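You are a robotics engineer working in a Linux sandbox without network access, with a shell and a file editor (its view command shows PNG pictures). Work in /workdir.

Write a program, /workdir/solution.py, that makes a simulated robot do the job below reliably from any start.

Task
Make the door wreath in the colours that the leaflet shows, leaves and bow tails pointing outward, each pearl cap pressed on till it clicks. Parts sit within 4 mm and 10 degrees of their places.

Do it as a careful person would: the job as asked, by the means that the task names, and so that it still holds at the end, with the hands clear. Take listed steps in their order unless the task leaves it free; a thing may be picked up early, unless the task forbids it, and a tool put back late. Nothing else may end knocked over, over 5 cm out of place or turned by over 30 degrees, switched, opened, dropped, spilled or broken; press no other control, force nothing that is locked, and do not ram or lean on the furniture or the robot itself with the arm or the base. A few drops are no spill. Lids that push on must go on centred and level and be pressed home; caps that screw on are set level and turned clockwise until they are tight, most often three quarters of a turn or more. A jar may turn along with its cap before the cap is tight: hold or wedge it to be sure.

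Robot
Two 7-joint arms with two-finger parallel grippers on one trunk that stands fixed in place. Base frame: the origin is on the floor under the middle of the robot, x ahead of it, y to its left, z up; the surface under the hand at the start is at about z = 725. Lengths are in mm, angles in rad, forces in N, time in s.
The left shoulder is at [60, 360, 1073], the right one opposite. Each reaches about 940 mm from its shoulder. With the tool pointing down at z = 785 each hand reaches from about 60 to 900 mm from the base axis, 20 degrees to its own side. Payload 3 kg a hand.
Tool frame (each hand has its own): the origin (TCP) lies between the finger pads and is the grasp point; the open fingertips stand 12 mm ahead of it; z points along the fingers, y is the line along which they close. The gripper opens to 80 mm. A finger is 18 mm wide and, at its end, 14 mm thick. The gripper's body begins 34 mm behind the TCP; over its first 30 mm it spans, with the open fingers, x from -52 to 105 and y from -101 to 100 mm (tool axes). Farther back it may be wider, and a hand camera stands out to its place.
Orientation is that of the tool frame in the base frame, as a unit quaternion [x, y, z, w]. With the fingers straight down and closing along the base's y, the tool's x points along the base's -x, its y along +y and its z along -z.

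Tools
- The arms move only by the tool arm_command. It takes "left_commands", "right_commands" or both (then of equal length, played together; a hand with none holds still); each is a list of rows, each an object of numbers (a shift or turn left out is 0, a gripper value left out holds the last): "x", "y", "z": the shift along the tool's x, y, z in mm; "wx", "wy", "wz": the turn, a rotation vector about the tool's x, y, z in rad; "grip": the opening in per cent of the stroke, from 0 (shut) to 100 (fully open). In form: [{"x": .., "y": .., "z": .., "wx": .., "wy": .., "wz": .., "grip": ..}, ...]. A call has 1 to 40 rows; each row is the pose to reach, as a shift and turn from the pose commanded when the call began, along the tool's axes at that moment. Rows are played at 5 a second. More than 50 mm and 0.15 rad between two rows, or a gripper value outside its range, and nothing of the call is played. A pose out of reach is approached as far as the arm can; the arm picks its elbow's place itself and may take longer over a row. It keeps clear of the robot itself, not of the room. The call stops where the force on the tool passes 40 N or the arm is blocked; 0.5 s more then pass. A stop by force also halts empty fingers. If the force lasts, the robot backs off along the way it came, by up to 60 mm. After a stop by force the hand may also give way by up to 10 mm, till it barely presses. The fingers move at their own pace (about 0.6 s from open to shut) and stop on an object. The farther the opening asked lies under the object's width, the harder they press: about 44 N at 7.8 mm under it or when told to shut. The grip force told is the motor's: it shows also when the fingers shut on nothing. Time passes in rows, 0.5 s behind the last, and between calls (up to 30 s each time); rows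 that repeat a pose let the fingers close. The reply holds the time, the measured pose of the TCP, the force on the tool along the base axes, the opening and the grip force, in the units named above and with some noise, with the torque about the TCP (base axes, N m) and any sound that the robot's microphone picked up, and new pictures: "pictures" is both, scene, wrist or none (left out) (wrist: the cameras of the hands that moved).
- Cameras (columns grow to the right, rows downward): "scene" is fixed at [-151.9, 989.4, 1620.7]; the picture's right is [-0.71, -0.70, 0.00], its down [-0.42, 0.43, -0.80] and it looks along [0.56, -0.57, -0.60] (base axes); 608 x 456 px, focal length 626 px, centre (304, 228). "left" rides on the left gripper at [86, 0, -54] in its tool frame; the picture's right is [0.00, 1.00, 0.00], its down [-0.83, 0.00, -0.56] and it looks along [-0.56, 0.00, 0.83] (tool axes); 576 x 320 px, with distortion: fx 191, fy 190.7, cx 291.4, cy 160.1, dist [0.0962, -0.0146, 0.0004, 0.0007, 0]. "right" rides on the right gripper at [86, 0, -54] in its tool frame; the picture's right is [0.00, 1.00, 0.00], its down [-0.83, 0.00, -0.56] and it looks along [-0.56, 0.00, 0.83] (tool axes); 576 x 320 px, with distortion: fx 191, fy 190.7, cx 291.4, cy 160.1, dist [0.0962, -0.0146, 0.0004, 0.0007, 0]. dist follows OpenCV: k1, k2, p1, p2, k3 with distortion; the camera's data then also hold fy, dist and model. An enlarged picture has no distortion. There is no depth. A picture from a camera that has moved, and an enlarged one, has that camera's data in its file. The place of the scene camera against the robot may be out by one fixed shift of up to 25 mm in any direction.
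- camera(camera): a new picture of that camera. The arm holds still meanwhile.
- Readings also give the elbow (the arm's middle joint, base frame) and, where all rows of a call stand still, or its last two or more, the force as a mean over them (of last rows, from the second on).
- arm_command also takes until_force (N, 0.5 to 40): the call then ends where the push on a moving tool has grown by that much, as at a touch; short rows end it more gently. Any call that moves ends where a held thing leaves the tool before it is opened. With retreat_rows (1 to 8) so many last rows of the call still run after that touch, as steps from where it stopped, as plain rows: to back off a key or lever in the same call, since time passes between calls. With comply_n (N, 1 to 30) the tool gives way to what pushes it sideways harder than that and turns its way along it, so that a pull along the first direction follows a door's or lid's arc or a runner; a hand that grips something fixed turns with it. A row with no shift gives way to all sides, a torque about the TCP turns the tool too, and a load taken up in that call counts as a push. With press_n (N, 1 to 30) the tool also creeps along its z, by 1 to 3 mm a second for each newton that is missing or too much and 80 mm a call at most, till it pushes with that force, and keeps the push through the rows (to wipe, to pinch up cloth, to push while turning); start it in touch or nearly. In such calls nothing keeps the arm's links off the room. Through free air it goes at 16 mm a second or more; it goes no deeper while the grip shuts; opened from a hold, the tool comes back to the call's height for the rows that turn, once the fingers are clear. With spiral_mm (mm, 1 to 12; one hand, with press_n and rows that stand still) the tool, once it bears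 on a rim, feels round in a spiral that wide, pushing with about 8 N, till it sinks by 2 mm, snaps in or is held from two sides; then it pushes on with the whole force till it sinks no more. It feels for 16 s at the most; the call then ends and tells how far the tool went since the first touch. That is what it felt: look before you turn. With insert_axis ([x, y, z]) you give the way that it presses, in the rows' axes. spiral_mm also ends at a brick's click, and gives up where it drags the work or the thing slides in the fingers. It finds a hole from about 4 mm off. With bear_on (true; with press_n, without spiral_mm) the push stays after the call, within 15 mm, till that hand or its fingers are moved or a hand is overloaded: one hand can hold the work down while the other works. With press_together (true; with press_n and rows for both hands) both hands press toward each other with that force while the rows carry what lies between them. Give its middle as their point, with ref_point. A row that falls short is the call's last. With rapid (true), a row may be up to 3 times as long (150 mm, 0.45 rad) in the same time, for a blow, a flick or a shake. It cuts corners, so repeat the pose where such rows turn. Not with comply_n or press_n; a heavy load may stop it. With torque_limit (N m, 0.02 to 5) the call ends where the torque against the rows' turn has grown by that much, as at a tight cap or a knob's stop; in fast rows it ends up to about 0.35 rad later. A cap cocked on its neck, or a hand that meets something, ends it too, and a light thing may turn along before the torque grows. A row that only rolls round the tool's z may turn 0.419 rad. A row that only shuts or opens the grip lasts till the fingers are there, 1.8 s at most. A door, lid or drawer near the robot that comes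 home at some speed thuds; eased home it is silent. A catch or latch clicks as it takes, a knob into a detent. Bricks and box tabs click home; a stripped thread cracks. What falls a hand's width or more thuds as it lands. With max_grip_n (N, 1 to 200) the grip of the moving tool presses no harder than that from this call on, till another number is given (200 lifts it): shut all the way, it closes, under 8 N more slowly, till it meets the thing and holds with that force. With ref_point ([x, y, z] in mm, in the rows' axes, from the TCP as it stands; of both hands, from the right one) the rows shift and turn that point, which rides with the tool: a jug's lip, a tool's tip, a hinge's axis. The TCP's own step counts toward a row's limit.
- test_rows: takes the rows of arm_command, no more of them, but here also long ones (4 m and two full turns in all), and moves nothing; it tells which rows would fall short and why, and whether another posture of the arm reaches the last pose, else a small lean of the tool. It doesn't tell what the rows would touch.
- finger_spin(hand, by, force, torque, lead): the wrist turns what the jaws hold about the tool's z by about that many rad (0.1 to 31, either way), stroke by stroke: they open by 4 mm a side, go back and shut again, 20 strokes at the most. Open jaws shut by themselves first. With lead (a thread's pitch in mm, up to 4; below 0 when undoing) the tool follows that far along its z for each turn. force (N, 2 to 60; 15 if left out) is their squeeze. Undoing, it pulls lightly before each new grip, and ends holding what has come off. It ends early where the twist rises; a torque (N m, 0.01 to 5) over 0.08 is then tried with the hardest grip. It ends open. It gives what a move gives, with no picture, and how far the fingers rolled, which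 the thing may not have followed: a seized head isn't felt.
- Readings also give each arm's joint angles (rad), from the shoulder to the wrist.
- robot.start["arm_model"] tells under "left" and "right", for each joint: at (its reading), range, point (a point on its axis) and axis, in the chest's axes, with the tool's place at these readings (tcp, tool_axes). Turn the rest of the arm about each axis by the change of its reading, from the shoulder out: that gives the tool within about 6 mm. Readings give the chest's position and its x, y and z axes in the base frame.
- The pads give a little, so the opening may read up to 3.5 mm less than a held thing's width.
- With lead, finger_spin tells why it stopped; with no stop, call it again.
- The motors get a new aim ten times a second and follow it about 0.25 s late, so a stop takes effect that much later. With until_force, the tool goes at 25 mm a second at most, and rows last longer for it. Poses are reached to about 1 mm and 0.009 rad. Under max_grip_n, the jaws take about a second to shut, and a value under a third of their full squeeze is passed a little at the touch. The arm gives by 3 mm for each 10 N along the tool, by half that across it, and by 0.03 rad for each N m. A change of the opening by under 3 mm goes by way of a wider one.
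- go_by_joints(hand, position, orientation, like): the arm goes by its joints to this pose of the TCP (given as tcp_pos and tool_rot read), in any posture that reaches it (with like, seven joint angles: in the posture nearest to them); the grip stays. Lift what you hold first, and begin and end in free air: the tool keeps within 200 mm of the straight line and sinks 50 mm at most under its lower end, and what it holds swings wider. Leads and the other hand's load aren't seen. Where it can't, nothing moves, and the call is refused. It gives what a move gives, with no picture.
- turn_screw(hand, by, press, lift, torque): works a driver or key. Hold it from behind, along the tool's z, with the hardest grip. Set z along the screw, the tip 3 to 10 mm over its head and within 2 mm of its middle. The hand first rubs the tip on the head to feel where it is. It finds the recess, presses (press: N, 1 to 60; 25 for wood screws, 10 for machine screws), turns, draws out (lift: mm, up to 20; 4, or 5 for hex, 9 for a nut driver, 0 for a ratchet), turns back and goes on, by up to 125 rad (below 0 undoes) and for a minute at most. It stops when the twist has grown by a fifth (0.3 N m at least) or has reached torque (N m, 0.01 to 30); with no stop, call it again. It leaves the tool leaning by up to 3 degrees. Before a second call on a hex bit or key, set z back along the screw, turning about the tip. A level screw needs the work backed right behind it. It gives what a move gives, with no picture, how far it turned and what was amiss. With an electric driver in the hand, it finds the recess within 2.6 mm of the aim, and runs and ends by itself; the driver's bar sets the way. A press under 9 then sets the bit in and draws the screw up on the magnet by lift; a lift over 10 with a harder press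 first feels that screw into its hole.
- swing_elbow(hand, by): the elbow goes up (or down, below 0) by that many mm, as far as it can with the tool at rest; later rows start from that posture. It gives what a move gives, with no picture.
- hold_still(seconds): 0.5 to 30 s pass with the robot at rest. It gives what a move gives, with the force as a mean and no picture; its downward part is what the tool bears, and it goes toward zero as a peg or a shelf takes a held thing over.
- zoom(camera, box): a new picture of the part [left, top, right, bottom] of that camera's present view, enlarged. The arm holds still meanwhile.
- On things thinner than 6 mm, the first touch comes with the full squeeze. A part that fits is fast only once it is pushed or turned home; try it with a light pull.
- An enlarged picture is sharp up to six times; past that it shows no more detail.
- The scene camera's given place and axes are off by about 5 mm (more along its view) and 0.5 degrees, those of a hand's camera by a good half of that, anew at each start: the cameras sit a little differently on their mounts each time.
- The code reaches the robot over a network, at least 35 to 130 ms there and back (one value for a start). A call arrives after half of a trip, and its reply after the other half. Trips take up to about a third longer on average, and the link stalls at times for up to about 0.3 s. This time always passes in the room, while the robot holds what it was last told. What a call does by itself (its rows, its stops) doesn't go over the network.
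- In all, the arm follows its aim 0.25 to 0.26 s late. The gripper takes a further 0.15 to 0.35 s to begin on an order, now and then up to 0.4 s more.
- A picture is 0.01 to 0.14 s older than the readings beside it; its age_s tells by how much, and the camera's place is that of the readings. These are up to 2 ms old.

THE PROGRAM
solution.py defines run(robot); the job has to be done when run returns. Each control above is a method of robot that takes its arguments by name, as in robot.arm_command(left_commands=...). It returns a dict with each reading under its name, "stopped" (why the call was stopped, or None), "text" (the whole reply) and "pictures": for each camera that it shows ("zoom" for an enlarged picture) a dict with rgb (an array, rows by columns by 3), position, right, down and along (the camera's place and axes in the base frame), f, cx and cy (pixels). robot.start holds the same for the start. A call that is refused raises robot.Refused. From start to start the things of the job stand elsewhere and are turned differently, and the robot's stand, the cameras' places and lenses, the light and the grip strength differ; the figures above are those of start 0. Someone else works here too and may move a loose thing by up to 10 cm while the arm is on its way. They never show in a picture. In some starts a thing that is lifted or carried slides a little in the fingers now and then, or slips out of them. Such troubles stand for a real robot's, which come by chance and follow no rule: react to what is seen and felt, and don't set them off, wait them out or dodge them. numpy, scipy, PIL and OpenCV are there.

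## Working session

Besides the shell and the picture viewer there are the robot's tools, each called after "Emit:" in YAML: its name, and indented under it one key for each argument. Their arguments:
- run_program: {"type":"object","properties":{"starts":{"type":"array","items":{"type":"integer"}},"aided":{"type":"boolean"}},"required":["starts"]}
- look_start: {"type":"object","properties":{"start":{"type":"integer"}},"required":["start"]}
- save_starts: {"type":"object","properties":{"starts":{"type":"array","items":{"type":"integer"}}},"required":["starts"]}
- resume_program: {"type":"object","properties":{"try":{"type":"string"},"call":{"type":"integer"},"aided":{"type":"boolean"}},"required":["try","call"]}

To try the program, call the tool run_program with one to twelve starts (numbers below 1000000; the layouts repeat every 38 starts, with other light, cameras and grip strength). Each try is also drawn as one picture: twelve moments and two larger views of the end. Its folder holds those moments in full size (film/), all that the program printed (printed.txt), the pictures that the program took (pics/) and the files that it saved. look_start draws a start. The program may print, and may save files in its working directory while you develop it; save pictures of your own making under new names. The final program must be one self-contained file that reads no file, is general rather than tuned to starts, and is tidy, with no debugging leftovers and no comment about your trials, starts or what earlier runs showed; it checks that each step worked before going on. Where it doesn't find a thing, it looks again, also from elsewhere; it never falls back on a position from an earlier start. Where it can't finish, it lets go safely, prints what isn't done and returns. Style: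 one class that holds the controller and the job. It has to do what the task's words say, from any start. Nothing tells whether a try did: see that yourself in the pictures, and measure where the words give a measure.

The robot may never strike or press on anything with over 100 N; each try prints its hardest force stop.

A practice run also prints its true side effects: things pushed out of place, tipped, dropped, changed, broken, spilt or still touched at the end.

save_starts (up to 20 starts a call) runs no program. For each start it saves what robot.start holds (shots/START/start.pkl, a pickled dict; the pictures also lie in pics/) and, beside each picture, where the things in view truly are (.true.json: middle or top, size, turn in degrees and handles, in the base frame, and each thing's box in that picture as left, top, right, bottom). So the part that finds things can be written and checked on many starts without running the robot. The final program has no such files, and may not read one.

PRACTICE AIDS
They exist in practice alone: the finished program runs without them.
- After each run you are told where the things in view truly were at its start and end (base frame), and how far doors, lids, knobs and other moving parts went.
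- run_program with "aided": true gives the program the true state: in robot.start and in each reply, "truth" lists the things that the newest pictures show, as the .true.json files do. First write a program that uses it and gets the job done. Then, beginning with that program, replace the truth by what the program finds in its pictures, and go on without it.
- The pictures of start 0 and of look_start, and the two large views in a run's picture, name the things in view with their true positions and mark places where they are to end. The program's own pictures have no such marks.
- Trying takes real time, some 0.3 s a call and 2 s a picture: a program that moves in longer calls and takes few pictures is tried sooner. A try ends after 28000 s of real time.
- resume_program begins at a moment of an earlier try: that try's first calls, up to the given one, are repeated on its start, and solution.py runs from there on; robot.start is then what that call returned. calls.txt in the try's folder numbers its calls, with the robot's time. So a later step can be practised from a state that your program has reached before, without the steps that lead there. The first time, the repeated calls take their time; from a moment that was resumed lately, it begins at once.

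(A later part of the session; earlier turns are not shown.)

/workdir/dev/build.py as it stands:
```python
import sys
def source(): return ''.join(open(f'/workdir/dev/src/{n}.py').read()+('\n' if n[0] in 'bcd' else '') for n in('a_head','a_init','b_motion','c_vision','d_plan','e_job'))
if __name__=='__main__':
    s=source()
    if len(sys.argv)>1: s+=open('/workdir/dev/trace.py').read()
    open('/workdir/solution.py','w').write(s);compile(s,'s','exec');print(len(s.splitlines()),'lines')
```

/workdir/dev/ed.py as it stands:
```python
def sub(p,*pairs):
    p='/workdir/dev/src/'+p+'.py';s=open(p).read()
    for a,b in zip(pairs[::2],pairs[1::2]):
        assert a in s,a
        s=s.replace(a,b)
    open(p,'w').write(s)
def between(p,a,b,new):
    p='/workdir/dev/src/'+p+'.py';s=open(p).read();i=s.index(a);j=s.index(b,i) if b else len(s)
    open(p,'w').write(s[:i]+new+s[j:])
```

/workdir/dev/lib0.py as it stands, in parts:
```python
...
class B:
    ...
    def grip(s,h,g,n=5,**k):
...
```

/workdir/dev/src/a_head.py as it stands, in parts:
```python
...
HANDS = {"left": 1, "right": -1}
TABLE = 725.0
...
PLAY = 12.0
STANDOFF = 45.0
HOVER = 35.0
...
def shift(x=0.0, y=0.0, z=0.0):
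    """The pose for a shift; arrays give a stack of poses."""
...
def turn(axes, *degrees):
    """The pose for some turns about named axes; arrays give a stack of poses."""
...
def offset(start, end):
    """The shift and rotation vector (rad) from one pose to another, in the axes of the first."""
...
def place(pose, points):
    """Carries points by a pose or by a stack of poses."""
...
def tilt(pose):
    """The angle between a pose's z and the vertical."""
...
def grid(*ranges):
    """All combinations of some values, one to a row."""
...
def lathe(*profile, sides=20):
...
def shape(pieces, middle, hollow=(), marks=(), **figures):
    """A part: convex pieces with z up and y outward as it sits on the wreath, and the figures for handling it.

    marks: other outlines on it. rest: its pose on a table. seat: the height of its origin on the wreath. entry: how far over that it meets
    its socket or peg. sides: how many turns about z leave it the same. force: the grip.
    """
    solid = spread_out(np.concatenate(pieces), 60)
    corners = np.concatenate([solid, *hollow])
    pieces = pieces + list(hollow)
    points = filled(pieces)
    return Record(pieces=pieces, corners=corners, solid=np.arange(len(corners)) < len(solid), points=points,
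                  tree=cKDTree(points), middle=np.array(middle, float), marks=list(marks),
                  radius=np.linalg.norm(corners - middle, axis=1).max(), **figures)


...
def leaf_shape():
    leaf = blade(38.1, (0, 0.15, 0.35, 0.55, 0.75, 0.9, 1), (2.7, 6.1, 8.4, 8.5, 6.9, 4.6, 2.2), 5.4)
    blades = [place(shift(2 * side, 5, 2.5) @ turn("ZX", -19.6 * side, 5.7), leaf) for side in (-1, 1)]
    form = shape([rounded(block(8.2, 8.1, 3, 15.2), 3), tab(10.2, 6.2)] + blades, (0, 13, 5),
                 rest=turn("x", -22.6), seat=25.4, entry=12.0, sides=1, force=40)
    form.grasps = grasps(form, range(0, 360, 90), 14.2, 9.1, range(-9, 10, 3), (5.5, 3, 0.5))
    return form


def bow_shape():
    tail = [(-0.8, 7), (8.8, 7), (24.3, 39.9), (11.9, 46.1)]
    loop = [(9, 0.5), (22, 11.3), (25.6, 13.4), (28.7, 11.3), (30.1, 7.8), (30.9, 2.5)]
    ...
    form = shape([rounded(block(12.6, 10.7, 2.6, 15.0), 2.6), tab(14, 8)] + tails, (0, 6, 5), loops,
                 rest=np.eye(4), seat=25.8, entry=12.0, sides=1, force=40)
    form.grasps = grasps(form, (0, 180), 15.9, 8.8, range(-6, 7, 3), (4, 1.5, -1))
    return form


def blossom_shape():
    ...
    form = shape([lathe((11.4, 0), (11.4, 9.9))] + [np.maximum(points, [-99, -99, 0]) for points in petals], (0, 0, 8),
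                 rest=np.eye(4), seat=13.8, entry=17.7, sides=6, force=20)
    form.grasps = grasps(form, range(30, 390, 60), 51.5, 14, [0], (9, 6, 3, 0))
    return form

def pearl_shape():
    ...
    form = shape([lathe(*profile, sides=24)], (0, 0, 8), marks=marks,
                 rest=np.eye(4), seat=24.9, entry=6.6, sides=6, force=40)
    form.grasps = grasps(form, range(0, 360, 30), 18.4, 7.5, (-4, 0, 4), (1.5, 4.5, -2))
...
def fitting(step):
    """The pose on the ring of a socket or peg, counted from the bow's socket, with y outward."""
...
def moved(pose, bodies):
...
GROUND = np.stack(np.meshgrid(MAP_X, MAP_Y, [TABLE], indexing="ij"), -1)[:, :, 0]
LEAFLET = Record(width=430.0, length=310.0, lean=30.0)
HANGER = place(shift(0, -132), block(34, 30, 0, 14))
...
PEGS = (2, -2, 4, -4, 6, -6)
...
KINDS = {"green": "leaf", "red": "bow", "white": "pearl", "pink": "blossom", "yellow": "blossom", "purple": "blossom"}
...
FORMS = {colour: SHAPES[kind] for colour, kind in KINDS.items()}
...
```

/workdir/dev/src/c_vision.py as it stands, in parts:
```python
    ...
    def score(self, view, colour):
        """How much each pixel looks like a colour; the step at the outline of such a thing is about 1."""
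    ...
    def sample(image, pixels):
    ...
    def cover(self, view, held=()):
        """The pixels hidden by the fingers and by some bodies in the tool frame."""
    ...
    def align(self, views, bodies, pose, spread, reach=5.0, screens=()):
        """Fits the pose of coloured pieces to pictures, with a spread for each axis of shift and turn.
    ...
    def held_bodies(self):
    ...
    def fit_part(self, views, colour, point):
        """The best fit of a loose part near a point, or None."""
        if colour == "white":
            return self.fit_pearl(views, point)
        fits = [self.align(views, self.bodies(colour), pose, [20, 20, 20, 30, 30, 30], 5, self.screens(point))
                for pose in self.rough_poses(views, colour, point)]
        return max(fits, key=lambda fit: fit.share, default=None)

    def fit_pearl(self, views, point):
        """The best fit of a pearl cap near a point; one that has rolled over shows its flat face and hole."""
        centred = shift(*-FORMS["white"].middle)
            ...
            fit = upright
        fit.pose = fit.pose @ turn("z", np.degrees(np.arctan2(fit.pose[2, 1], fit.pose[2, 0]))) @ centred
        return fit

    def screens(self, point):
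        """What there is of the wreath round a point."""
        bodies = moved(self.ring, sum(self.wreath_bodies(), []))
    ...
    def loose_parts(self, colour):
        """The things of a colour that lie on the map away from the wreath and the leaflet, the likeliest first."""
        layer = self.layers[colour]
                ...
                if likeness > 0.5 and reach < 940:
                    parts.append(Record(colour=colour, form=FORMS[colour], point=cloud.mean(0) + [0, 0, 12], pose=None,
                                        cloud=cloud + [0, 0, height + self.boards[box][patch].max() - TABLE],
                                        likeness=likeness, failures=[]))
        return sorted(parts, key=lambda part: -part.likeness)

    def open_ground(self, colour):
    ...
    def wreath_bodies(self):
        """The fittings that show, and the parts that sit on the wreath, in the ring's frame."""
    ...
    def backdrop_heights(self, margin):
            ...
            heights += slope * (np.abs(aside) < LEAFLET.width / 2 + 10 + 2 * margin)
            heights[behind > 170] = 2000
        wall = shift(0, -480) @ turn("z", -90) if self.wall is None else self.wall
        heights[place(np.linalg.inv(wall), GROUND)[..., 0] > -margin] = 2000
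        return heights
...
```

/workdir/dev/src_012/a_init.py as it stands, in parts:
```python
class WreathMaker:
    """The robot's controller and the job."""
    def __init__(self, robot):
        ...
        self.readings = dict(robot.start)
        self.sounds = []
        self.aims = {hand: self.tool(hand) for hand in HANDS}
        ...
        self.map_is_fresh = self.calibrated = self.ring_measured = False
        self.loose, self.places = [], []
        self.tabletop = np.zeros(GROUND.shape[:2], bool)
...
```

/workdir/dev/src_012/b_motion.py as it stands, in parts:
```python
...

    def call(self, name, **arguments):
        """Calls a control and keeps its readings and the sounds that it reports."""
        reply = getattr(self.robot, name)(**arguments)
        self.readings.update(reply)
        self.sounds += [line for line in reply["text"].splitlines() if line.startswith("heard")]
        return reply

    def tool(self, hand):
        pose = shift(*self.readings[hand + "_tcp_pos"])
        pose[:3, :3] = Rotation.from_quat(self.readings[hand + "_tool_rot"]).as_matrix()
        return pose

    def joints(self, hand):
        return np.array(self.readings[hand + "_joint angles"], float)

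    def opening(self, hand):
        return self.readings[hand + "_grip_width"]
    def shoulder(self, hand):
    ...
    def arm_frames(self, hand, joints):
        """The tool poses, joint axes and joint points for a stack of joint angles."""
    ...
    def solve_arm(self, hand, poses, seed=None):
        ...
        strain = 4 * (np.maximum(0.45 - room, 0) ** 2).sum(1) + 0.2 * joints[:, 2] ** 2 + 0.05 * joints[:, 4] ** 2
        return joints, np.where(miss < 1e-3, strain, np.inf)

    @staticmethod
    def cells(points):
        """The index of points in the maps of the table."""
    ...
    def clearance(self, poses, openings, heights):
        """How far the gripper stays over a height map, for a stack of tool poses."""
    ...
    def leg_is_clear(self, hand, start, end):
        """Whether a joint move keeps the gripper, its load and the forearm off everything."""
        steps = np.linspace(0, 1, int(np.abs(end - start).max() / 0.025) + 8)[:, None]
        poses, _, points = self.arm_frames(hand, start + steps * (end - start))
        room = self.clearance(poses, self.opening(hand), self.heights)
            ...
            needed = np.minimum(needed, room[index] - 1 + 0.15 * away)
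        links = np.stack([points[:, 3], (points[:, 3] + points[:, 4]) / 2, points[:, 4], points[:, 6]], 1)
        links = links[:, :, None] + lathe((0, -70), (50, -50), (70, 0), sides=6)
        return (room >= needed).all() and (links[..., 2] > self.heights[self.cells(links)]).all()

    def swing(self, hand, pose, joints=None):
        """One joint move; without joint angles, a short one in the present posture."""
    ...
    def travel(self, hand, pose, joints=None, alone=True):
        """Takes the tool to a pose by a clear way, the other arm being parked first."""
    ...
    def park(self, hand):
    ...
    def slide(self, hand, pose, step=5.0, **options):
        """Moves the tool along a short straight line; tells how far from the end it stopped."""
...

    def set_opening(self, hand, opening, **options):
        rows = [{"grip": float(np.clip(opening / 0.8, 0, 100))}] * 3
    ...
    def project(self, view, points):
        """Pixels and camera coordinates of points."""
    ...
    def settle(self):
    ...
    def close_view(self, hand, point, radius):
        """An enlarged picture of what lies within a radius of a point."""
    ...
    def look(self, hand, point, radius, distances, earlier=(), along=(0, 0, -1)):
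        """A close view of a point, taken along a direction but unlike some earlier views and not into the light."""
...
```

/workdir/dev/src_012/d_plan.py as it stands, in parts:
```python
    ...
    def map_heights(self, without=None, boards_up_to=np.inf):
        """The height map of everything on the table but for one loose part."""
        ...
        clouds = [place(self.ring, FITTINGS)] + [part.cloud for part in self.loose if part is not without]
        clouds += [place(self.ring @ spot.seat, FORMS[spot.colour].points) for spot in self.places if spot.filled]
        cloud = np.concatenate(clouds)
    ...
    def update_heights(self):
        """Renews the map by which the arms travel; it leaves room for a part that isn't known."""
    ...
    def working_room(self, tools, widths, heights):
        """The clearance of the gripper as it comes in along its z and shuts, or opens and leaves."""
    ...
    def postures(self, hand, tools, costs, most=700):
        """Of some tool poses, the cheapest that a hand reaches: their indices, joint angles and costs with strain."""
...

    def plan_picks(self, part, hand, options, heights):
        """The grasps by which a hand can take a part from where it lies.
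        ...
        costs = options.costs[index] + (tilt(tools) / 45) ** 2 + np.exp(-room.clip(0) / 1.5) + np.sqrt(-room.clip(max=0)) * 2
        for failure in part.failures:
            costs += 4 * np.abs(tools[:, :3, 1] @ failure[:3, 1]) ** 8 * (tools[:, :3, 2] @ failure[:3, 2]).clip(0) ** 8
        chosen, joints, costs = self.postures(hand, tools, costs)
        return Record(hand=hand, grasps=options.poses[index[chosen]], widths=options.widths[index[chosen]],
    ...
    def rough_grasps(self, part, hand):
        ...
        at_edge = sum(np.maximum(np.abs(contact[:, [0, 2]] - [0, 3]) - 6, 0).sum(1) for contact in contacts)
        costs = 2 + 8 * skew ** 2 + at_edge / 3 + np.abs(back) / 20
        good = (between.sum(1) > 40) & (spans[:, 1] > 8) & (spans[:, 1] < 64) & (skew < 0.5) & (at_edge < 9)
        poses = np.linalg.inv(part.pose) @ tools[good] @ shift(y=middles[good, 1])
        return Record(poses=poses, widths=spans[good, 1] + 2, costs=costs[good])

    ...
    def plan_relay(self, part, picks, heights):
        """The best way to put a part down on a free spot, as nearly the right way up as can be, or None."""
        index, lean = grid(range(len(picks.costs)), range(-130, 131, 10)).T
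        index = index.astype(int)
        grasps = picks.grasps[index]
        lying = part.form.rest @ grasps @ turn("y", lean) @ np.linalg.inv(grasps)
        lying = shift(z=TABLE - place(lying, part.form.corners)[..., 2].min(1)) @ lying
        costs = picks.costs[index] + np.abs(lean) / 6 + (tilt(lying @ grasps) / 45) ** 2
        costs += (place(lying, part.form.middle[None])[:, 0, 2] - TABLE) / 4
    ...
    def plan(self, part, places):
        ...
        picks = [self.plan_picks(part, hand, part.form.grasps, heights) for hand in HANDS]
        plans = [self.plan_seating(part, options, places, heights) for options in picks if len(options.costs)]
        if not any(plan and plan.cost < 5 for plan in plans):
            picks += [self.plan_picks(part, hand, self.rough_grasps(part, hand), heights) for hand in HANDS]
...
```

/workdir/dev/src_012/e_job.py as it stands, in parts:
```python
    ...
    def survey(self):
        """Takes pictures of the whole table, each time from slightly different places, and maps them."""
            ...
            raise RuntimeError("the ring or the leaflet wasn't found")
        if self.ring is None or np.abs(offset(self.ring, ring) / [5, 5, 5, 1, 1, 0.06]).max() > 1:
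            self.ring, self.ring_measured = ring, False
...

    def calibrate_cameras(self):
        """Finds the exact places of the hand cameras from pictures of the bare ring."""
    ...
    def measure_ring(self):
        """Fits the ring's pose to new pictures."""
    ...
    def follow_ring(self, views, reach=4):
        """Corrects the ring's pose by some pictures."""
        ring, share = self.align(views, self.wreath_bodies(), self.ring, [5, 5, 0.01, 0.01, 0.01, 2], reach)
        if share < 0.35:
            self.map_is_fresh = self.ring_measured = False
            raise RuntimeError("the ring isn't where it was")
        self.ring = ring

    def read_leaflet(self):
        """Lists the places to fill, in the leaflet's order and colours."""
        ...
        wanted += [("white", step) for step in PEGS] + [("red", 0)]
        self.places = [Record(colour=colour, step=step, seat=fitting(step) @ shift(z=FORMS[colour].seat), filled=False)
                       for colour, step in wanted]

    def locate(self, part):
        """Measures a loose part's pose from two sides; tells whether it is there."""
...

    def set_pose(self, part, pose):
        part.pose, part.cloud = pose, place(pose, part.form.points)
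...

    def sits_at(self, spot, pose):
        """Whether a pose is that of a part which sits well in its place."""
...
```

```bash
cd /workdir && cat > dev/e2.py <<'E'
from ed import *
# ---------- head
sub('a_head',
'''    marks: other outlines on it. rest: its pose on a table. seat: the height of its origin on the wreath. entry: how far over that it meets
    its socket or peg. sides: how many turns about z leave it the same. force: the grip.
''','''    marks: other outlines on it. rest: its pose on a table. seat: the height of its origin on the wreath.
    droop: how far it sags there. entry: how far over its seat it meets its socket or peg.
    sides: how many turns about z leave it the same. force: the grip.
''',
'seat=25.4, entry','seat=25.4, droop=7, entry','seat=25.8, entry','seat=25.8, droop=0, entry',
'seat=13.8, entry','seat=13.8, droop=0, entry','seat=24.9, entry','seat=24.9, droop=0, entry')
sub('a_init','self.loose, self.places = [], []','self.loose, self.places, self.setbacks = [], [], []')
# ---------- motion
between('b_motion','    def call(','    def tool(','''    def call(self, name, **arguments):
        """Calls a control, keeps its readings and reacts to what it heard or felt."""
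        reply = getattr(self.robot, name)(**arguments)
        self.readings.update(reply)
        sounds = " ".join(line for line in reply["text"].splitlines() if line.startswith("heard"))
        self.snapped = (self.snapped or "snap" in sounds) and "pop" not in sounds
        if "pop" in sounds:
            self.doubt_pearl()
        if self.held and (self.opening(self.held.hand) < self.held.width / 2 or "left the tool" in reply["text"]):
            hand, self.held, self.map_is_fresh = self.held.hand, None, False
            self.aims[hand] = self.tool(hand)
            self.slide(hand, shift(z=STANDOFF) @ self.aims[hand], step=8)
            raise RuntimeError("it slipped out of the fingers")
        return reply

''')
sub('a_init','self.sounds = []','self.snapped = False')
sub('b_motion',
'''        return joints, np.where(miss < 1e-3, strain, np.inf)
''','''        return joints, np.where((miss < 1e-3) & (self.arm_room(axes, points) > 8), strain, np.inf)

    def arm_room(self, axes, points):
        """How far elbow, forearm and wrist stay from the walls, the leaflet and the things on the table."""
        ends = [points[:, joint] + side * 60 * axes[:, joint] for joint in (3, 5) for side in (-1, 1)]
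        balls = np.stack(ends + [points[:, 2], points[:, 6]], 1)
        room = [balls[..., 2] - TABLE - 35, -place(np.linalg.inv(self.wall_pose()), balls)[..., 0]]
        if self.leaflet is not None:
            room.append(LEAFLET.depth - place(np.linalg.inv(self.leaflet), balls)[..., 0])
            seen = place(np.linalg.inv(self.leaflet @ turn("y", LEAFLET.lean)), balls)
            beyond = [-seen[..., 0], np.abs(seen[..., 1]) - LEAFLET.width / 2, seen[..., 2] - LEAFLET.length]
            room.append(np.linalg.norm(np.maximum(beyond, 0), axis=0))
        return np.min(room, (0, 2)) - 65

    def wall_pose(self):
        """The wall at the table's right end, with x into it; until it is found, the nearest that it could be."""
        return shift(0, -480) @ turn("z", -90) if self.wall is None else self.wall
''',
'poses, _, points = self.arm_frames(hand, start + steps','poses, axes, points = self.arm_frames(hand, start + steps',
'''        links = np.stack([points[:, 3], (points[:, 3] + points[:, 4]) / 2, points[:, 4], points[:, 6]], 1)
        links = links[:, :, None] + lathe((0, -70), (50, -50), (70, 0), sides=6)
        return (room >= needed).all() and (links[..., 2] > self.heights[self.cells(links)]).all()
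''','''        links = self.arm_room(axes, points)
        return (room >= needed).all() and links.min() > min(links[0], links[-1], 8) - 4
''',
'keeps the gripper, its load and the forearm off','keeps the gripper, its load and the arm off',
'''    def set_opening(''','''    def push(self, hand, force, **options):
        """Presses straight down with a force, then takes the load off."""
        down = (-self.tool(hand)[2, :3]).tolist()
        self.call("arm_command", **{hand + "_commands": [{}] * 10}, press_n=force, insert_axis=down, **options)
        self.aims[hand] = self.tool(hand)
        self.settle()
        load = self.readings[hand + "_contact_force"][2]
        if load > 3:
            self.slide(hand, shift(z=(load - 2) / 4) @ self.aims[hand])
        self.aims[hand] = self.tool(hand)

    def set_opening(''')
sub('a_head','lean=30.0)','lean=30.0, depth=170.0)')
# ---------- vision
sub('c_vision',
'heights[behind > 170]','heights[behind > LEAFLET.depth]',
'''        wall = shift(0, -480) @ turn("z", -90) if self.wall is None else self.wall
        heights[place(np.linalg.inv(wall), GROUND)''','''        heights[place(np.linalg.inv(self.wall_pose()), GROUND)''',
'''                    parts.append(Record(colour=colour, form=FORMS[colour], point=cloud.mean(0) + [0, 0, 12], pose=None,
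                                        cloud=cloud + [0, 0, height + self.boards[box][patch].max() - TABLE],
                                        likeness=likeness, failures=[]))
        return sorted(parts, key=lambda part: -part.likeness)
''','''                    top = cloud + [0, 0, height + self.boards[box][patch].max() - TABLE]
                    parts.append(loose_part(colour, cloud.mean(0) + [0, 0, 12], top, likeness))
        return parts
''',
' and the leaflet, the likeliest first."""',' and the leaflet."""',
'''@ centred
        return fit
''','''@ centred
        inside = self.project(views[0], place(fit.pose, FORMS["white"].points))[0]
        tints = [self.sample(self.score(views[0], colour), inside) for colour in KINDS if colour != "white"]
        return fit if np.max(tints, 0).mean() < 0.3 else None
''',
'of a pearl cap near a point; one','of a pearl cap near a point, or None; one')
sub('a_head','''

DOWN =''','''

def loose_part(colour, point, cloud, likeness):
    """A part that seems to lie at a point; its pose is known only once it has been looked at closely."""
    return Record(colour=colour, form=FORMS[colour], point=point, cloud=cloud, likeness=likeness, pose=None)


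DOWN =''')
# ---------- plan
sub('d_plan',
'place(self.ring @ spot.seat, FORMS','place(self.ring @ spot.pose, FORMS',
'''        for failure in part.failures:
            costs += 4 * np.abs(tools[:, :3, 1] @ failure[:3, 1]) ** 8 * (tools[:, :3, 2] @ failure[:3, 2]).clip(0) ** 8
''','''        for failed in (setback.tool for setback in self.setbacks_of(part)):
            costs += 4 * np.abs(tools[:, :3, 1] @ failed[:3, 1]) ** 8 * (tools[:, :3, 2] @ failed[:3, 2]).clip(0) ** 8
''',
'''    def plan_picks(''','''    def setbacks_of(self, part):
        """The failed attempts at a part of this colour at this spot."""
        return [setback for setback in self.setbacks
                if setback.colour == part.colour and np.linalg.norm((setback.point - part.point)[:2]) < 20]

    def reach_for(self, tools):
        """The hand, tool pose and joint angles by which shut fingers best get to one of some poses."""
        tools = tools[self.clearance(tools @ shift(z=-8), 0, self.map_heights()) > 0]
        ways = [(cost, hand, tools[index], joints) for hand in HANDS
                for index, joints, cost in zip(*self.postures(hand, tools, tilt(tools) / 20))]
        if not ways:
            raise RuntimeError("no hand gets there")
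        return min(ways, key=lambda way: way[0])[1:]

    def plan_picks(''',
'''        costs = 2 + 8 * skew ** 2 + at_edge / 3 + np.abs(back) / 20
        good = (between.sum(1) > 40) & (spans[:, 1] > 8) & (spans[:, 1] < 64) & (skew < 0.5) & (at_edge < 9)
''','''        costs = 2 + 8 * skew ** 2 + at_edge / 3 + np.abs(back) / 20
        good = (between.sum(1) > 40) & (spans[:, 1] > 8) & (spans[:, 1] < 64) & (skew < 0.5) & (at_edge < 9)
        good &= np.maximum(contacts[0][:, 2], contacts[1][:, 2]) < 9.5
''',
'''        index, lean = grid(range(len(picks.costs)), range(-130, 131, 10)).T
        index = index.astype(int)
        grasps = picks.grasps[index]
        lying = part.form.rest @ grasps @ turn("y", lean) @ np.linalg.inv(grasps)
''','''        index, lean, base = grid(range(len(picks.costs)), range(-130, 131, 10), (0, 1)).T.astype(int)
        grasps = picks.grasps[index]
        bases = np.array([part.form.rest, shift(*-part.pose[:3, 3]) @ part.pose])
        lying = bases[base] @ grasps @ turn("y", lean) @ np.linalg.inv(grasps)
        amiss = np.degrees(np.arccos(np.clip(lying[:, 2, :3] @ part.form.rest[2, :3], -1, 1)))
''',
'picks.costs[index] + np.abs(lean) / 6 +','picks.costs[index] + amiss / 6 + base +',
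'''for options in picks if len(options.costs)]
        if not any''','''for options in picks if places and len(options.costs)]
        if not any''')
# ---------- job
sub('e_job',
'if self.ring is None or np.abs(offset(self.ring, ring) / [5, 5, 5, 1, 1, 0.06]).max() > 1:',
'if not self.ring_measured or np.abs(offset(self.ring, ring) / [8, 8, 8, 1, 1, 0.1]).max() > 1:',
'''            if colour == "white":
                found = found[:len(PEGS) - sum(spot.filled for spot in self.places if spot.colour == colour)]
            self.loose += found
''','''            if colour == "white":
                found += [self.part_at(spot) for spot in self.free_places(colour)]
                found.sort(key=lambda part: 0.4 * len(self.setbacks_of(part)) - min(part.likeness, 1.3))
                found = found[:len(PEGS) - sum(spot.filled for spot in self.places if spot.colour == colour)]
            self.loose += found
''',
'''    def calibrate_cameras(''','''    def part_at(self, spot):
        """A part that may be lying at a place on the wreath, where the map wouldn't show it."""
        point = place(self.ring @ spot.seat, FORMS[spot.colour].middle[None])
        return loose_part(spot.colour, point[0], point, 0.3)

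    def calibrate_cameras(''',
'''        ring, share = self.align(views, self.wreath_bodies(), self.ring, [5, 5, 0.01, 0.01, 0.01, 2], reach)
        if share < 0.35:''','''        fittings, seated = self.wreath_bodies()
        fit = self.align(views, fittings, self.ring, [5, 5, 0, 0, 0, 2], reach, moved(self.ring, seated))
        if fit.share < 0.4:''',
'''was")
        self.ring = ring
''','''was")
        self.ring = fit.pose
''',
'Corrects the ring\'s pose by some pictures.','Corrects the ring\'s pose by its sockets and pegs in some pictures.',
'''seat=fitting(step) @ shift(z=FORMS[colour].seat), filled=False)
                       for colour, step in wanted]''','''seat=fitting(step) @ shift(z=FORMS[colour].seat),
                              filled=False, clicked=False) for colour, step in wanted]''')
between('e_job','    def locate(','    def set_pose','''    def nearest_hand(self, point):
        return min(HANDS, key=lambda hand: np.linalg.norm(point - self.shoulder(hand)) + 100 * self.parked[hand])

    def locate(self, part):
        """Measures a loose part's pose from two sides; tells whether it is there."""
        hand = self.nearest_hand(part.point)
        views = [self.look(hand, part.point, part.form.radius + 16, (160, 220))]
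        for _ in range(2):
            views.append(self.look(hand, part.point, part.form.radius + 16, (160, 220), views))
            for other in views[:-1]:
                fit = self.fit_part([other, views[-1]], part.colour, part.point)
                if fit and fit.share > (0.7 if part.colour == "white" else 0.55):
                    self.set_pose(part, fit.pose)
                    part.views = [other, views[-1]]
                    return True
        return False

''')
between('e_job','    def sits_at(',None,'''    def resting_pose(self, spot):
        return self.ring @ spot.seat @ turn("x", -FORMS[spot.colour].droop)

    def sits_at(self, spot, pose, headroom=2.5):
        """Whether a pose is that of a part which sits well in its place."""
        error = np.linalg.inv(self.resting_pose(spot)) @ pose
        pitch = 360 / FORMS[spot.colour].sides
        yaw = (np.degrees(np.arctan2(error[1, 0], error[0, 0])) + pitch / 2) % pitch - pitch / 2
        straight = error[2, 2] > np.cos(np.radians(6)) and (abs(yaw) < 8 or spot.colour == "white")
        return straight and np.hypot(*error[:2, 3]) < 3 and -3 < error[2, 3] < headroom

    # ---- handling parts ----

    def pick(self, part, plan):
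        """Takes a part and lifts it."""
        hand = plan.hand
        self.set_opening(hand, plan.width + PLAY)
        self.travel(hand, part.pose @ plan.grasp @ shift(z=-STANDOFF), plan.pick_joints)
        view = self.close_view(hand, part.point, part.form.radius + 10)
        bodies, screens = self.bodies(part.colour), self.screens(part.point)
        turning = 0 if part.colour == "white" else 3
        pose = self.align(part.views + [view], bodies, part.pose, [2, 2, 2] + [turning] * 3, 2.5, screens).pose
        part.pose = None
        if self.align([view], bodies, pose, [1, 1, 1, 1, 1, 1], 2, screens).share < 0.4:
            raise RuntimeError("it isn't where it was")
        tool = pose @ plan.grasp
        if self.slide(hand, tool, until_force=5) > 2:
            self.withdraw(hand)
            raise RuntimeError("the fingers met something on the way in")
        miss = offset(self.tool(hand), tool)
        self.set_opening(hand, 0, max_grip_n=part.form.force)
        width = self.opening(hand)
        if width < 3 or (plan.place and abs(width + 0.8 - plan.width) > 4):
            self.let_go(hand, plan.width)
            raise RuntimeError(f"the grip is {width:.0f} mm wide")
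        self.held = Record(hand=hand, part=part, pose=shift(miss[0], 0, miss[2]) @ np.linalg.inv(plan.grasp),
                           width=width, origin=tool, origin_joints=self.joints(hand))
        self.loose = [other for other in self.loose if other is not part]
        self.update_heights()
        self.slide(hand, shift(z=STANDOFF) @ tool, step=8)

    def withdraw(self, hand):
        self.slide(hand, self.aims[hand] @ shift(z=-STANDOFF), step=8)

    def let_go(self, hand, width):
        """Opens the fingers and draws them back."""
        self.set_opening(hand, width + PLAY - 2)
        self.withdraw(hand)

    def lay_down(self):
        """Leaves the held part loose where it is."""
        held, self.held = self.held, None
        self.loose.append(held.part)
        self.set_pose(held.part, self.tool(held.hand) @ held.pose)
        held.part.pose = None
        self.let_go(held.hand, held.width)

    def put_down(self, tool, joints):
        """Sets the held part on the table."""
        hand = self.held.hand
        self.travel(hand, shift(z=STANDOFF) @ tool, joints)
        if self.slide(hand, shift(z=7) @ tool, until_force=5) < 1:
            self.slide(hand, shift(z=-1) @ tool, step=1, until_force=3)
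        self.lay_down()

    def measure_held(self):
        """Measures how the part sits in the fingers."""
        held, form = self.held, self.held.part.form
        view = self.close_view(held.hand, place(self.tool(held.hand) @ held.pose, form.middle[None])[0], form.radius + 8)
        view.hidden = self.cover(view)
        pearl = held.part.colour == "white"
        spread, screens = [3, 0.3, 3, 1, 0 if pearl else 6, 1], self.screens(view.tool[:3, 3])
        fit = self.align([view], self.held_bodies(), view.tool, spread, 6, screens)
        if fit.share < 0.75:
            starts = [shift(x, 0, z) for x, z in ((4, -2), (-4, 2), (2, 4), (-2, -4))]
            starts += [] if pearl else [turn("y", pitch) for pitch in (-20, 20)]
            fits = [self.align([view], self.held_bodies(), view.tool @ start, spread, 4, screens) for start in starts]
            fit = max([fit] + fits, key=lambda fit: fit.share)
        if fit.share > (0.7 if pearl else 0.5):
            held.pose = np.linalg.inv(view.tool) @ fit.pose @ held.pose
        elif not pearl:
            raise RuntimeError("it can't be made out in the fingers")

    def insert(self, plan):
        """Takes the held part over its place, lines it up by sight, and lowers it by feel until it is home."""
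        hand, form, spot = plan.hand, self.held.part.form, plan.place
        seat = np.linalg.inv(self.ring) @ plan.target
        self.travel(hand, shift(z=HOVER) @ plan.target @ plan.grasp, plan.joints)
        for _ in range(3):
            self.measure_held()
            self.follow_ring([self.close_view(hand, (self.ring @ seat)[:3, 3], 65)])
            home = self.ring @ seat @ np.linalg.inv(self.held.pose)
            if self.clearance(home, plan.width, self.map_heights()) < -5:
                raise RuntimeError("it has slid too far in the fingers")
            self.swing(hand, shift(z=form.entry + 5) @ home)
            self.snapped = False
            short = self.slide(hand, shift(z=-1.5) @ home, step=1.2, until_force=4)
            if not self.snapped and (short > 3 or spot.colour == "white"):
                self.push(hand, 14 if spot.colour == "white" else 10, spiral_mm=4)
            if self.snapped or (self.tool(hand) - home)[2, 3] < 2.5:
                self.lay_down()
                spot.clicked = self.snapped
                return
            self.slide(hand, shift(z=HOVER) @ home)
        raise RuntimeError("it doesn't go in")

    def click_pearl(self, spot):
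        """Presses a pearl cap that stands on its peg home with the shut fingertips."""
        yaw, lean = grid(range(0, 360, 30), (0, -15, 15)).T
        top = self.ring @ spot.seat @ shift(z=spot_height(spot))
        hand, tool, joints = self.reach_for(top @ turn("ZY", yaw, lean) @ DOWN @ shift(z=-12))
        self.set_opening(hand, 0)
        self.travel(hand, shift(z=15) @ tool, joints)
        self.snapped = False
        self.slide(hand, shift(z=-1) @ tool, step=1.2, until_force=4)
        self.push(hand, 20)
        spot.clicked = self.snapped or (self.tool(hand) - tool)[2, 3] < 1.5
        self.withdraw(hand)
        if not spot.clicked:
            raise RuntimeError("it doesn't click")

    def doubt_pearl(self):
        """Takes the pearl cap nearest to the hands as loose again."""
        spots = [spot for spot in self.places if spot.colour == "white"]
        for spot in spots:
            if min(np.linalg.norm((self.ring @ spot.seat - self.tool(hand))[:3, 3]) for hand in HANDS) < 70:
                spot.clicked = False

    def make_room(self, spot):
        """Draws the ring back by its hanger's side if the leaflet leaves the hand no room over a place."""
        options = FORMS[spot.colour].grasps
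        upright = tilt(options.poses) < 11
        rooms = [self.working_room(self.ring @ shift(y=-back) @ spot.seat @ options.poses[upright],
                                   options.widths[upright], self.surroundings).max() for back in range(41)]
        if rooms[0] > 0:
            return
        back = min((back for back, room in enumerate(rooms) if room > 5), default=40)
        hand, tool, joints = self.reach_for(self.ring @ shift(0, -58, 17) @ turn("z", np.array([0, 180])) @ DOWN)
        way = -self.ring[:3, 1]
        self.set_opening(hand, 0)
        self.travel(hand, shift(z=STANDOFF) @ tool, joints)
        self.ring_measured = False
        if self.slide(hand, tool, until_force=5) < 2:
            short = self.slide(hand, shift(*way * (back + 7)) @ tool, step=2, until_force=15)
            self.ring = shift(*way * max(back - short, 0)) @ self.ring
            self.slide(hand, shift(*way * -6) @ self.aims[hand])
        self.withdraw(hand)
        self.update_heights()
        self.measure_ring()

    def pose_in_place(self, view, spot):
        """The pose of the part that a picture shows sitting well in a place that isn't ticked off, or None."""
        start = self.resting_pose(spot)
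        spread = [2, 2, 2] + [0 if spot.colour == "white" else 4] * 3
        fit = self.align([view], self.bodies(spot.colour), start, spread, 5, self.screens(start[:3, 3]))
        return fit.pose if fit.share > 0.5 and self.sits_at(spot, fit.pose) else None

    def fill(self, spot, pose, part=None):
        """Ticks off a place."""
        spot.filled, spot.pose = True, np.linalg.inv(self.ring) @ pose
        self.loose = [other for other in self.loose if other is not part]
        self.update_heights()

    # ---- the job ----

    def free_places(self, colour):
        """The places of a colour that are still to be filled; a pearl goes only on top of a blossom."""
        bare = [spot.step for spot in self.places if not spot.filled and KINDS[spot.colour] == "blossom"]
        return [spot for spot in self.places
                if spot.colour == colour and not spot.filled and not (colour == "white" and spot.step in bare)]

    def get_ready(self):
        """Empties the hands and renews whatever isn't known any more."""
        if self.held:
            self.put_down(self.held.origin, self.held.origin_joints)
        if not self.map_is_fresh:
            self.survey()
        if not self.calibrated:
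            self.calibrate_cameras()
        if not self.ring_measured:
            self.measure_ring()
        if not self.places:
            self.read_leaflet()

    def free_part(self, part, places):
        """For a part that is hemmed in: a plan once its neighbours are measured, or a neighbour to move away."""
        near = [other for other in self.loose if 0 < np.linalg.norm(other.point - part.point) < 110]
        near.sort(key=lambda other: np.linalg.norm(other.point - part.point))
        near = [other for other in near if other.pose is not None or self.locate(other)]
        for candidate in [part] + near:
            plan = self.plan(candidate, places if candidate is part else [])
            if plan:
                return candidate, plan
        part.pose = None
        raise RuntimeError("no hand can take it")

    def move_a_part(self, colour):
        """Takes one loose part of a colour to the wreath, or a step nearer to it."""
        places = self.free_places(colour)
        if colour == "red":
            self.make_room(places[0])
        part = min((part for part in self.loose if part.colour == colour), default=None, key=lambda part: (
            len(self.setbacks_of(part)), part.likeness < 0.5, np.linalg.norm(part.point - self.ring[:3, 3])))
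        if part is None:
            self.map_is_fresh = False
            raise RuntimeError("none is in sight")
        self.setbacks.append(Record(colour=colour, point=part.point, tool=np.zeros((4, 4))))
        if part.pose is None and not self.locate(part):
            self.map_is_fresh = False
            raise RuntimeError("it isn't where it was")
        for spot in places:
            if colour == "white" and not spot.clicked and self.sits_at(spot, part.pose, 8):
                part.pose, part.cloud = None, part.cloud[:1]
                self.click_pearl(spot)
                self.setbacks.pop()
                return
            if self.sits_at(spot, part.pose):
                self.fill(spot, part.pose, part)
                self.setbacks.pop()
                return
        plan = self.plan(part, places)
        if plan is None:
            part, plan = self.free_part(part, places)
        self.setbacks[-1].tool = part.pose @ plan.grasp
        self.pick(part, plan)
        if plan.place is None:
            self.put_down(plan.target @ plan.grasp, plan.joints)
        else:
            self.insert(plan)
            view = self.close_view(plan.hand, part.point, 60)
            self.follow_ring([view])
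            pose = self.pose_in_place(view, plan.place)
            if pose is None or (colour == "white" and not plan.place.clicked):
                raise RuntimeError("it doesn't seem to be home")
            self.fill(plan.place, pose, part)
        self.setbacks.pop()

    def inspect(self):
        """Looks the wreath over; a place that doesn't look right is to be seen to again."""
        for middle in (0, 3, 6, -6, -3):
            point = (self.ring @ fitting(middle))[:3, 3] + [0, 0, 25]
            view = self.look(self.nearest_hand(point), point, 80, (160, 220), along=(0.4, 0, -0.9))
            self.follow_ring([view])
            for spot in self.places:
                if spot.filled and abs(spot.step - middle) <= 1 and KINDS[spot.colour] != "blossom":
                    spot.filled = False
                    pose = self.pose_in_place(view, spot)
                    if pose is None or (spot.colour == "white" and not spot.clicked):
                        self.loose.append(self.part_at(spot))
                    else:
                        self.fill(spot, pose)

    def clear_hands(self):
        """Sets down whatever is still held right where it is, and parks the arms."""
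        if self.held:
            hand = self.held.hand
            self.slide(hand, shift(z=TABLE - self.tool(hand)[2, 3]) @ self.aims[hand], until_force=4)
            self.lay_down()
        for hand in HANDS:
            self.park(hand)

    def attempt(self, name, *actions):
        """Runs some actions in turn; tells whether all went well."""
        try:
            for action in actions:
                action()
            return True
        except (RuntimeError, self.robot.Refused) as trouble:
            print(f"{name}: {trouble}")
            return False

    def make_wreath(self):
        """Fills the places colour by colour, then checks the whole wreath and puts right what is amiss."""
        ready = any(self.attempt("getting ready", self.get_ready) for _ in range(4))
        checked = False
        for _ in range(3 if ready else 0):
            for colour in dict.fromkeys(spot.colour for spot in self.places):
                for _ in range(3 * len(self.free_places(colour)) + 6):
                    if self.free_places(colour):
                        self.attempt(f"{colour} {KINDS[colour]}", self.get_ready, lambda: self.move_a_part(colour))
            checked = self.attempt("checking the wreath", self.get_ready, self.inspect)
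            if checked and all(spot.filled for spot in self.places):
                break
        any(self.attempt("clearing the hands", self.clear_hands) for _ in range(2))
        missing = [f"{spot.colour} {KINDS[spot.colour]}" for spot in self.places if not spot.filled]
        missing += [] if checked else ["the last check" if ready else "the whole wreath"]
        print("Not done: " + ", ".join(missing) if missing else "The wreath is done.")


def run(robot):
    WreathMaker(robot).make_wreath()
''')
sub('e_job','shift(z=spot_height(spot))','shift(z=FORMS[spot.colour].corners[:, 2].max())')
E
python dev/e2.py && python dev/build.py && cat dev/t_plan.py
```

```text
1488 lines
import sys;sys.path.insert(0,'dev')
t0=__import__('time').time()
from off import *
from lay import things
print('import',time.time()-t0,{k:len(f.grasps.poses) for k,f in S.SHAPES.items()})
COL={'leaf':'green','ribb':'red','pear':'white','pink':'pink','yell':'yellow','purp':'purple'}
for f in FILES:
    w,L=load(f);w.take_stock();n=int(f.split('start')[1][:-8])
    print(f[5:-8],end='')
    wanted=[("green",s) for s in S.SOCKETS]+[(['pink','yellow','purple'][abs(s)//2-1],s) for s in S.PEGS]+[("white",s) for s in S.PEGS]+[("red",0)]
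    w.places=[S.Record(colour=c,step=s,seat=S.fitting(s)@S.shift(z=S.FORMS[c].seat),filled=False) for c,s in wanted]
    T=things(n);out=[]
    for c in('green','pink','yellow','purple','white','red'):
        for p in sorted([p for p in w.loose if p.colour==c],key=lambda p:np.linalg.norm(p.point-w.ring[:3,3])):
            t=min([t for t in T if COL.get(t['name'][:4])==c]+[dict(centre=[0,0,0])],key=lambda t:np.linalg.norm(p.point-t['centre']))
            if np.linalg.norm(p.point-t['centre'])>20: t=dict(centre=np.r_[p.point[:2],w.boards[w.cells(p.point)].clip(0,733)+9],yaw=0)
            R=S.turn('z',t['yaw']+{'red':180,'green':0}.get(c,30))@p.form.rest;pts=p.form.corners;mid=(pts.min(0)+pts.max(0))/2
            pose=S.shift(*(t['centre']-S.place(R,mid[None])[0]))@R;w.set_pose(p,pose)
            t0=time.time();pl=w.plan(p,w.free_places(c));s=c[0]+':'
            for k in range(3):
                if pl is None: s+='NONE%s'%p.point.round();break
                s+='%s%s(%.1f,%.0f/%.0f)'%(pl.hand[0],pl.place.step if pl.place else 'R',pl.cost,S.tilt(p.pose@pl.grasp),S.tilt(pl.target@pl.grasp))
                if pl.place: break
                w.set_pose(p,pl.target);pl=w.plan(p,w.free_places(c))
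            w.fill(pl.place if pl and pl.place else w.free_places(c)[0],p);(pl is None or pl.cost>2.5 or 'R' in s) and out.append(s+('%.0fs'%(time.time()-t0) if time.time()-t0>4 else ''))
    print('  ',' '.join(out),flush=True)
```

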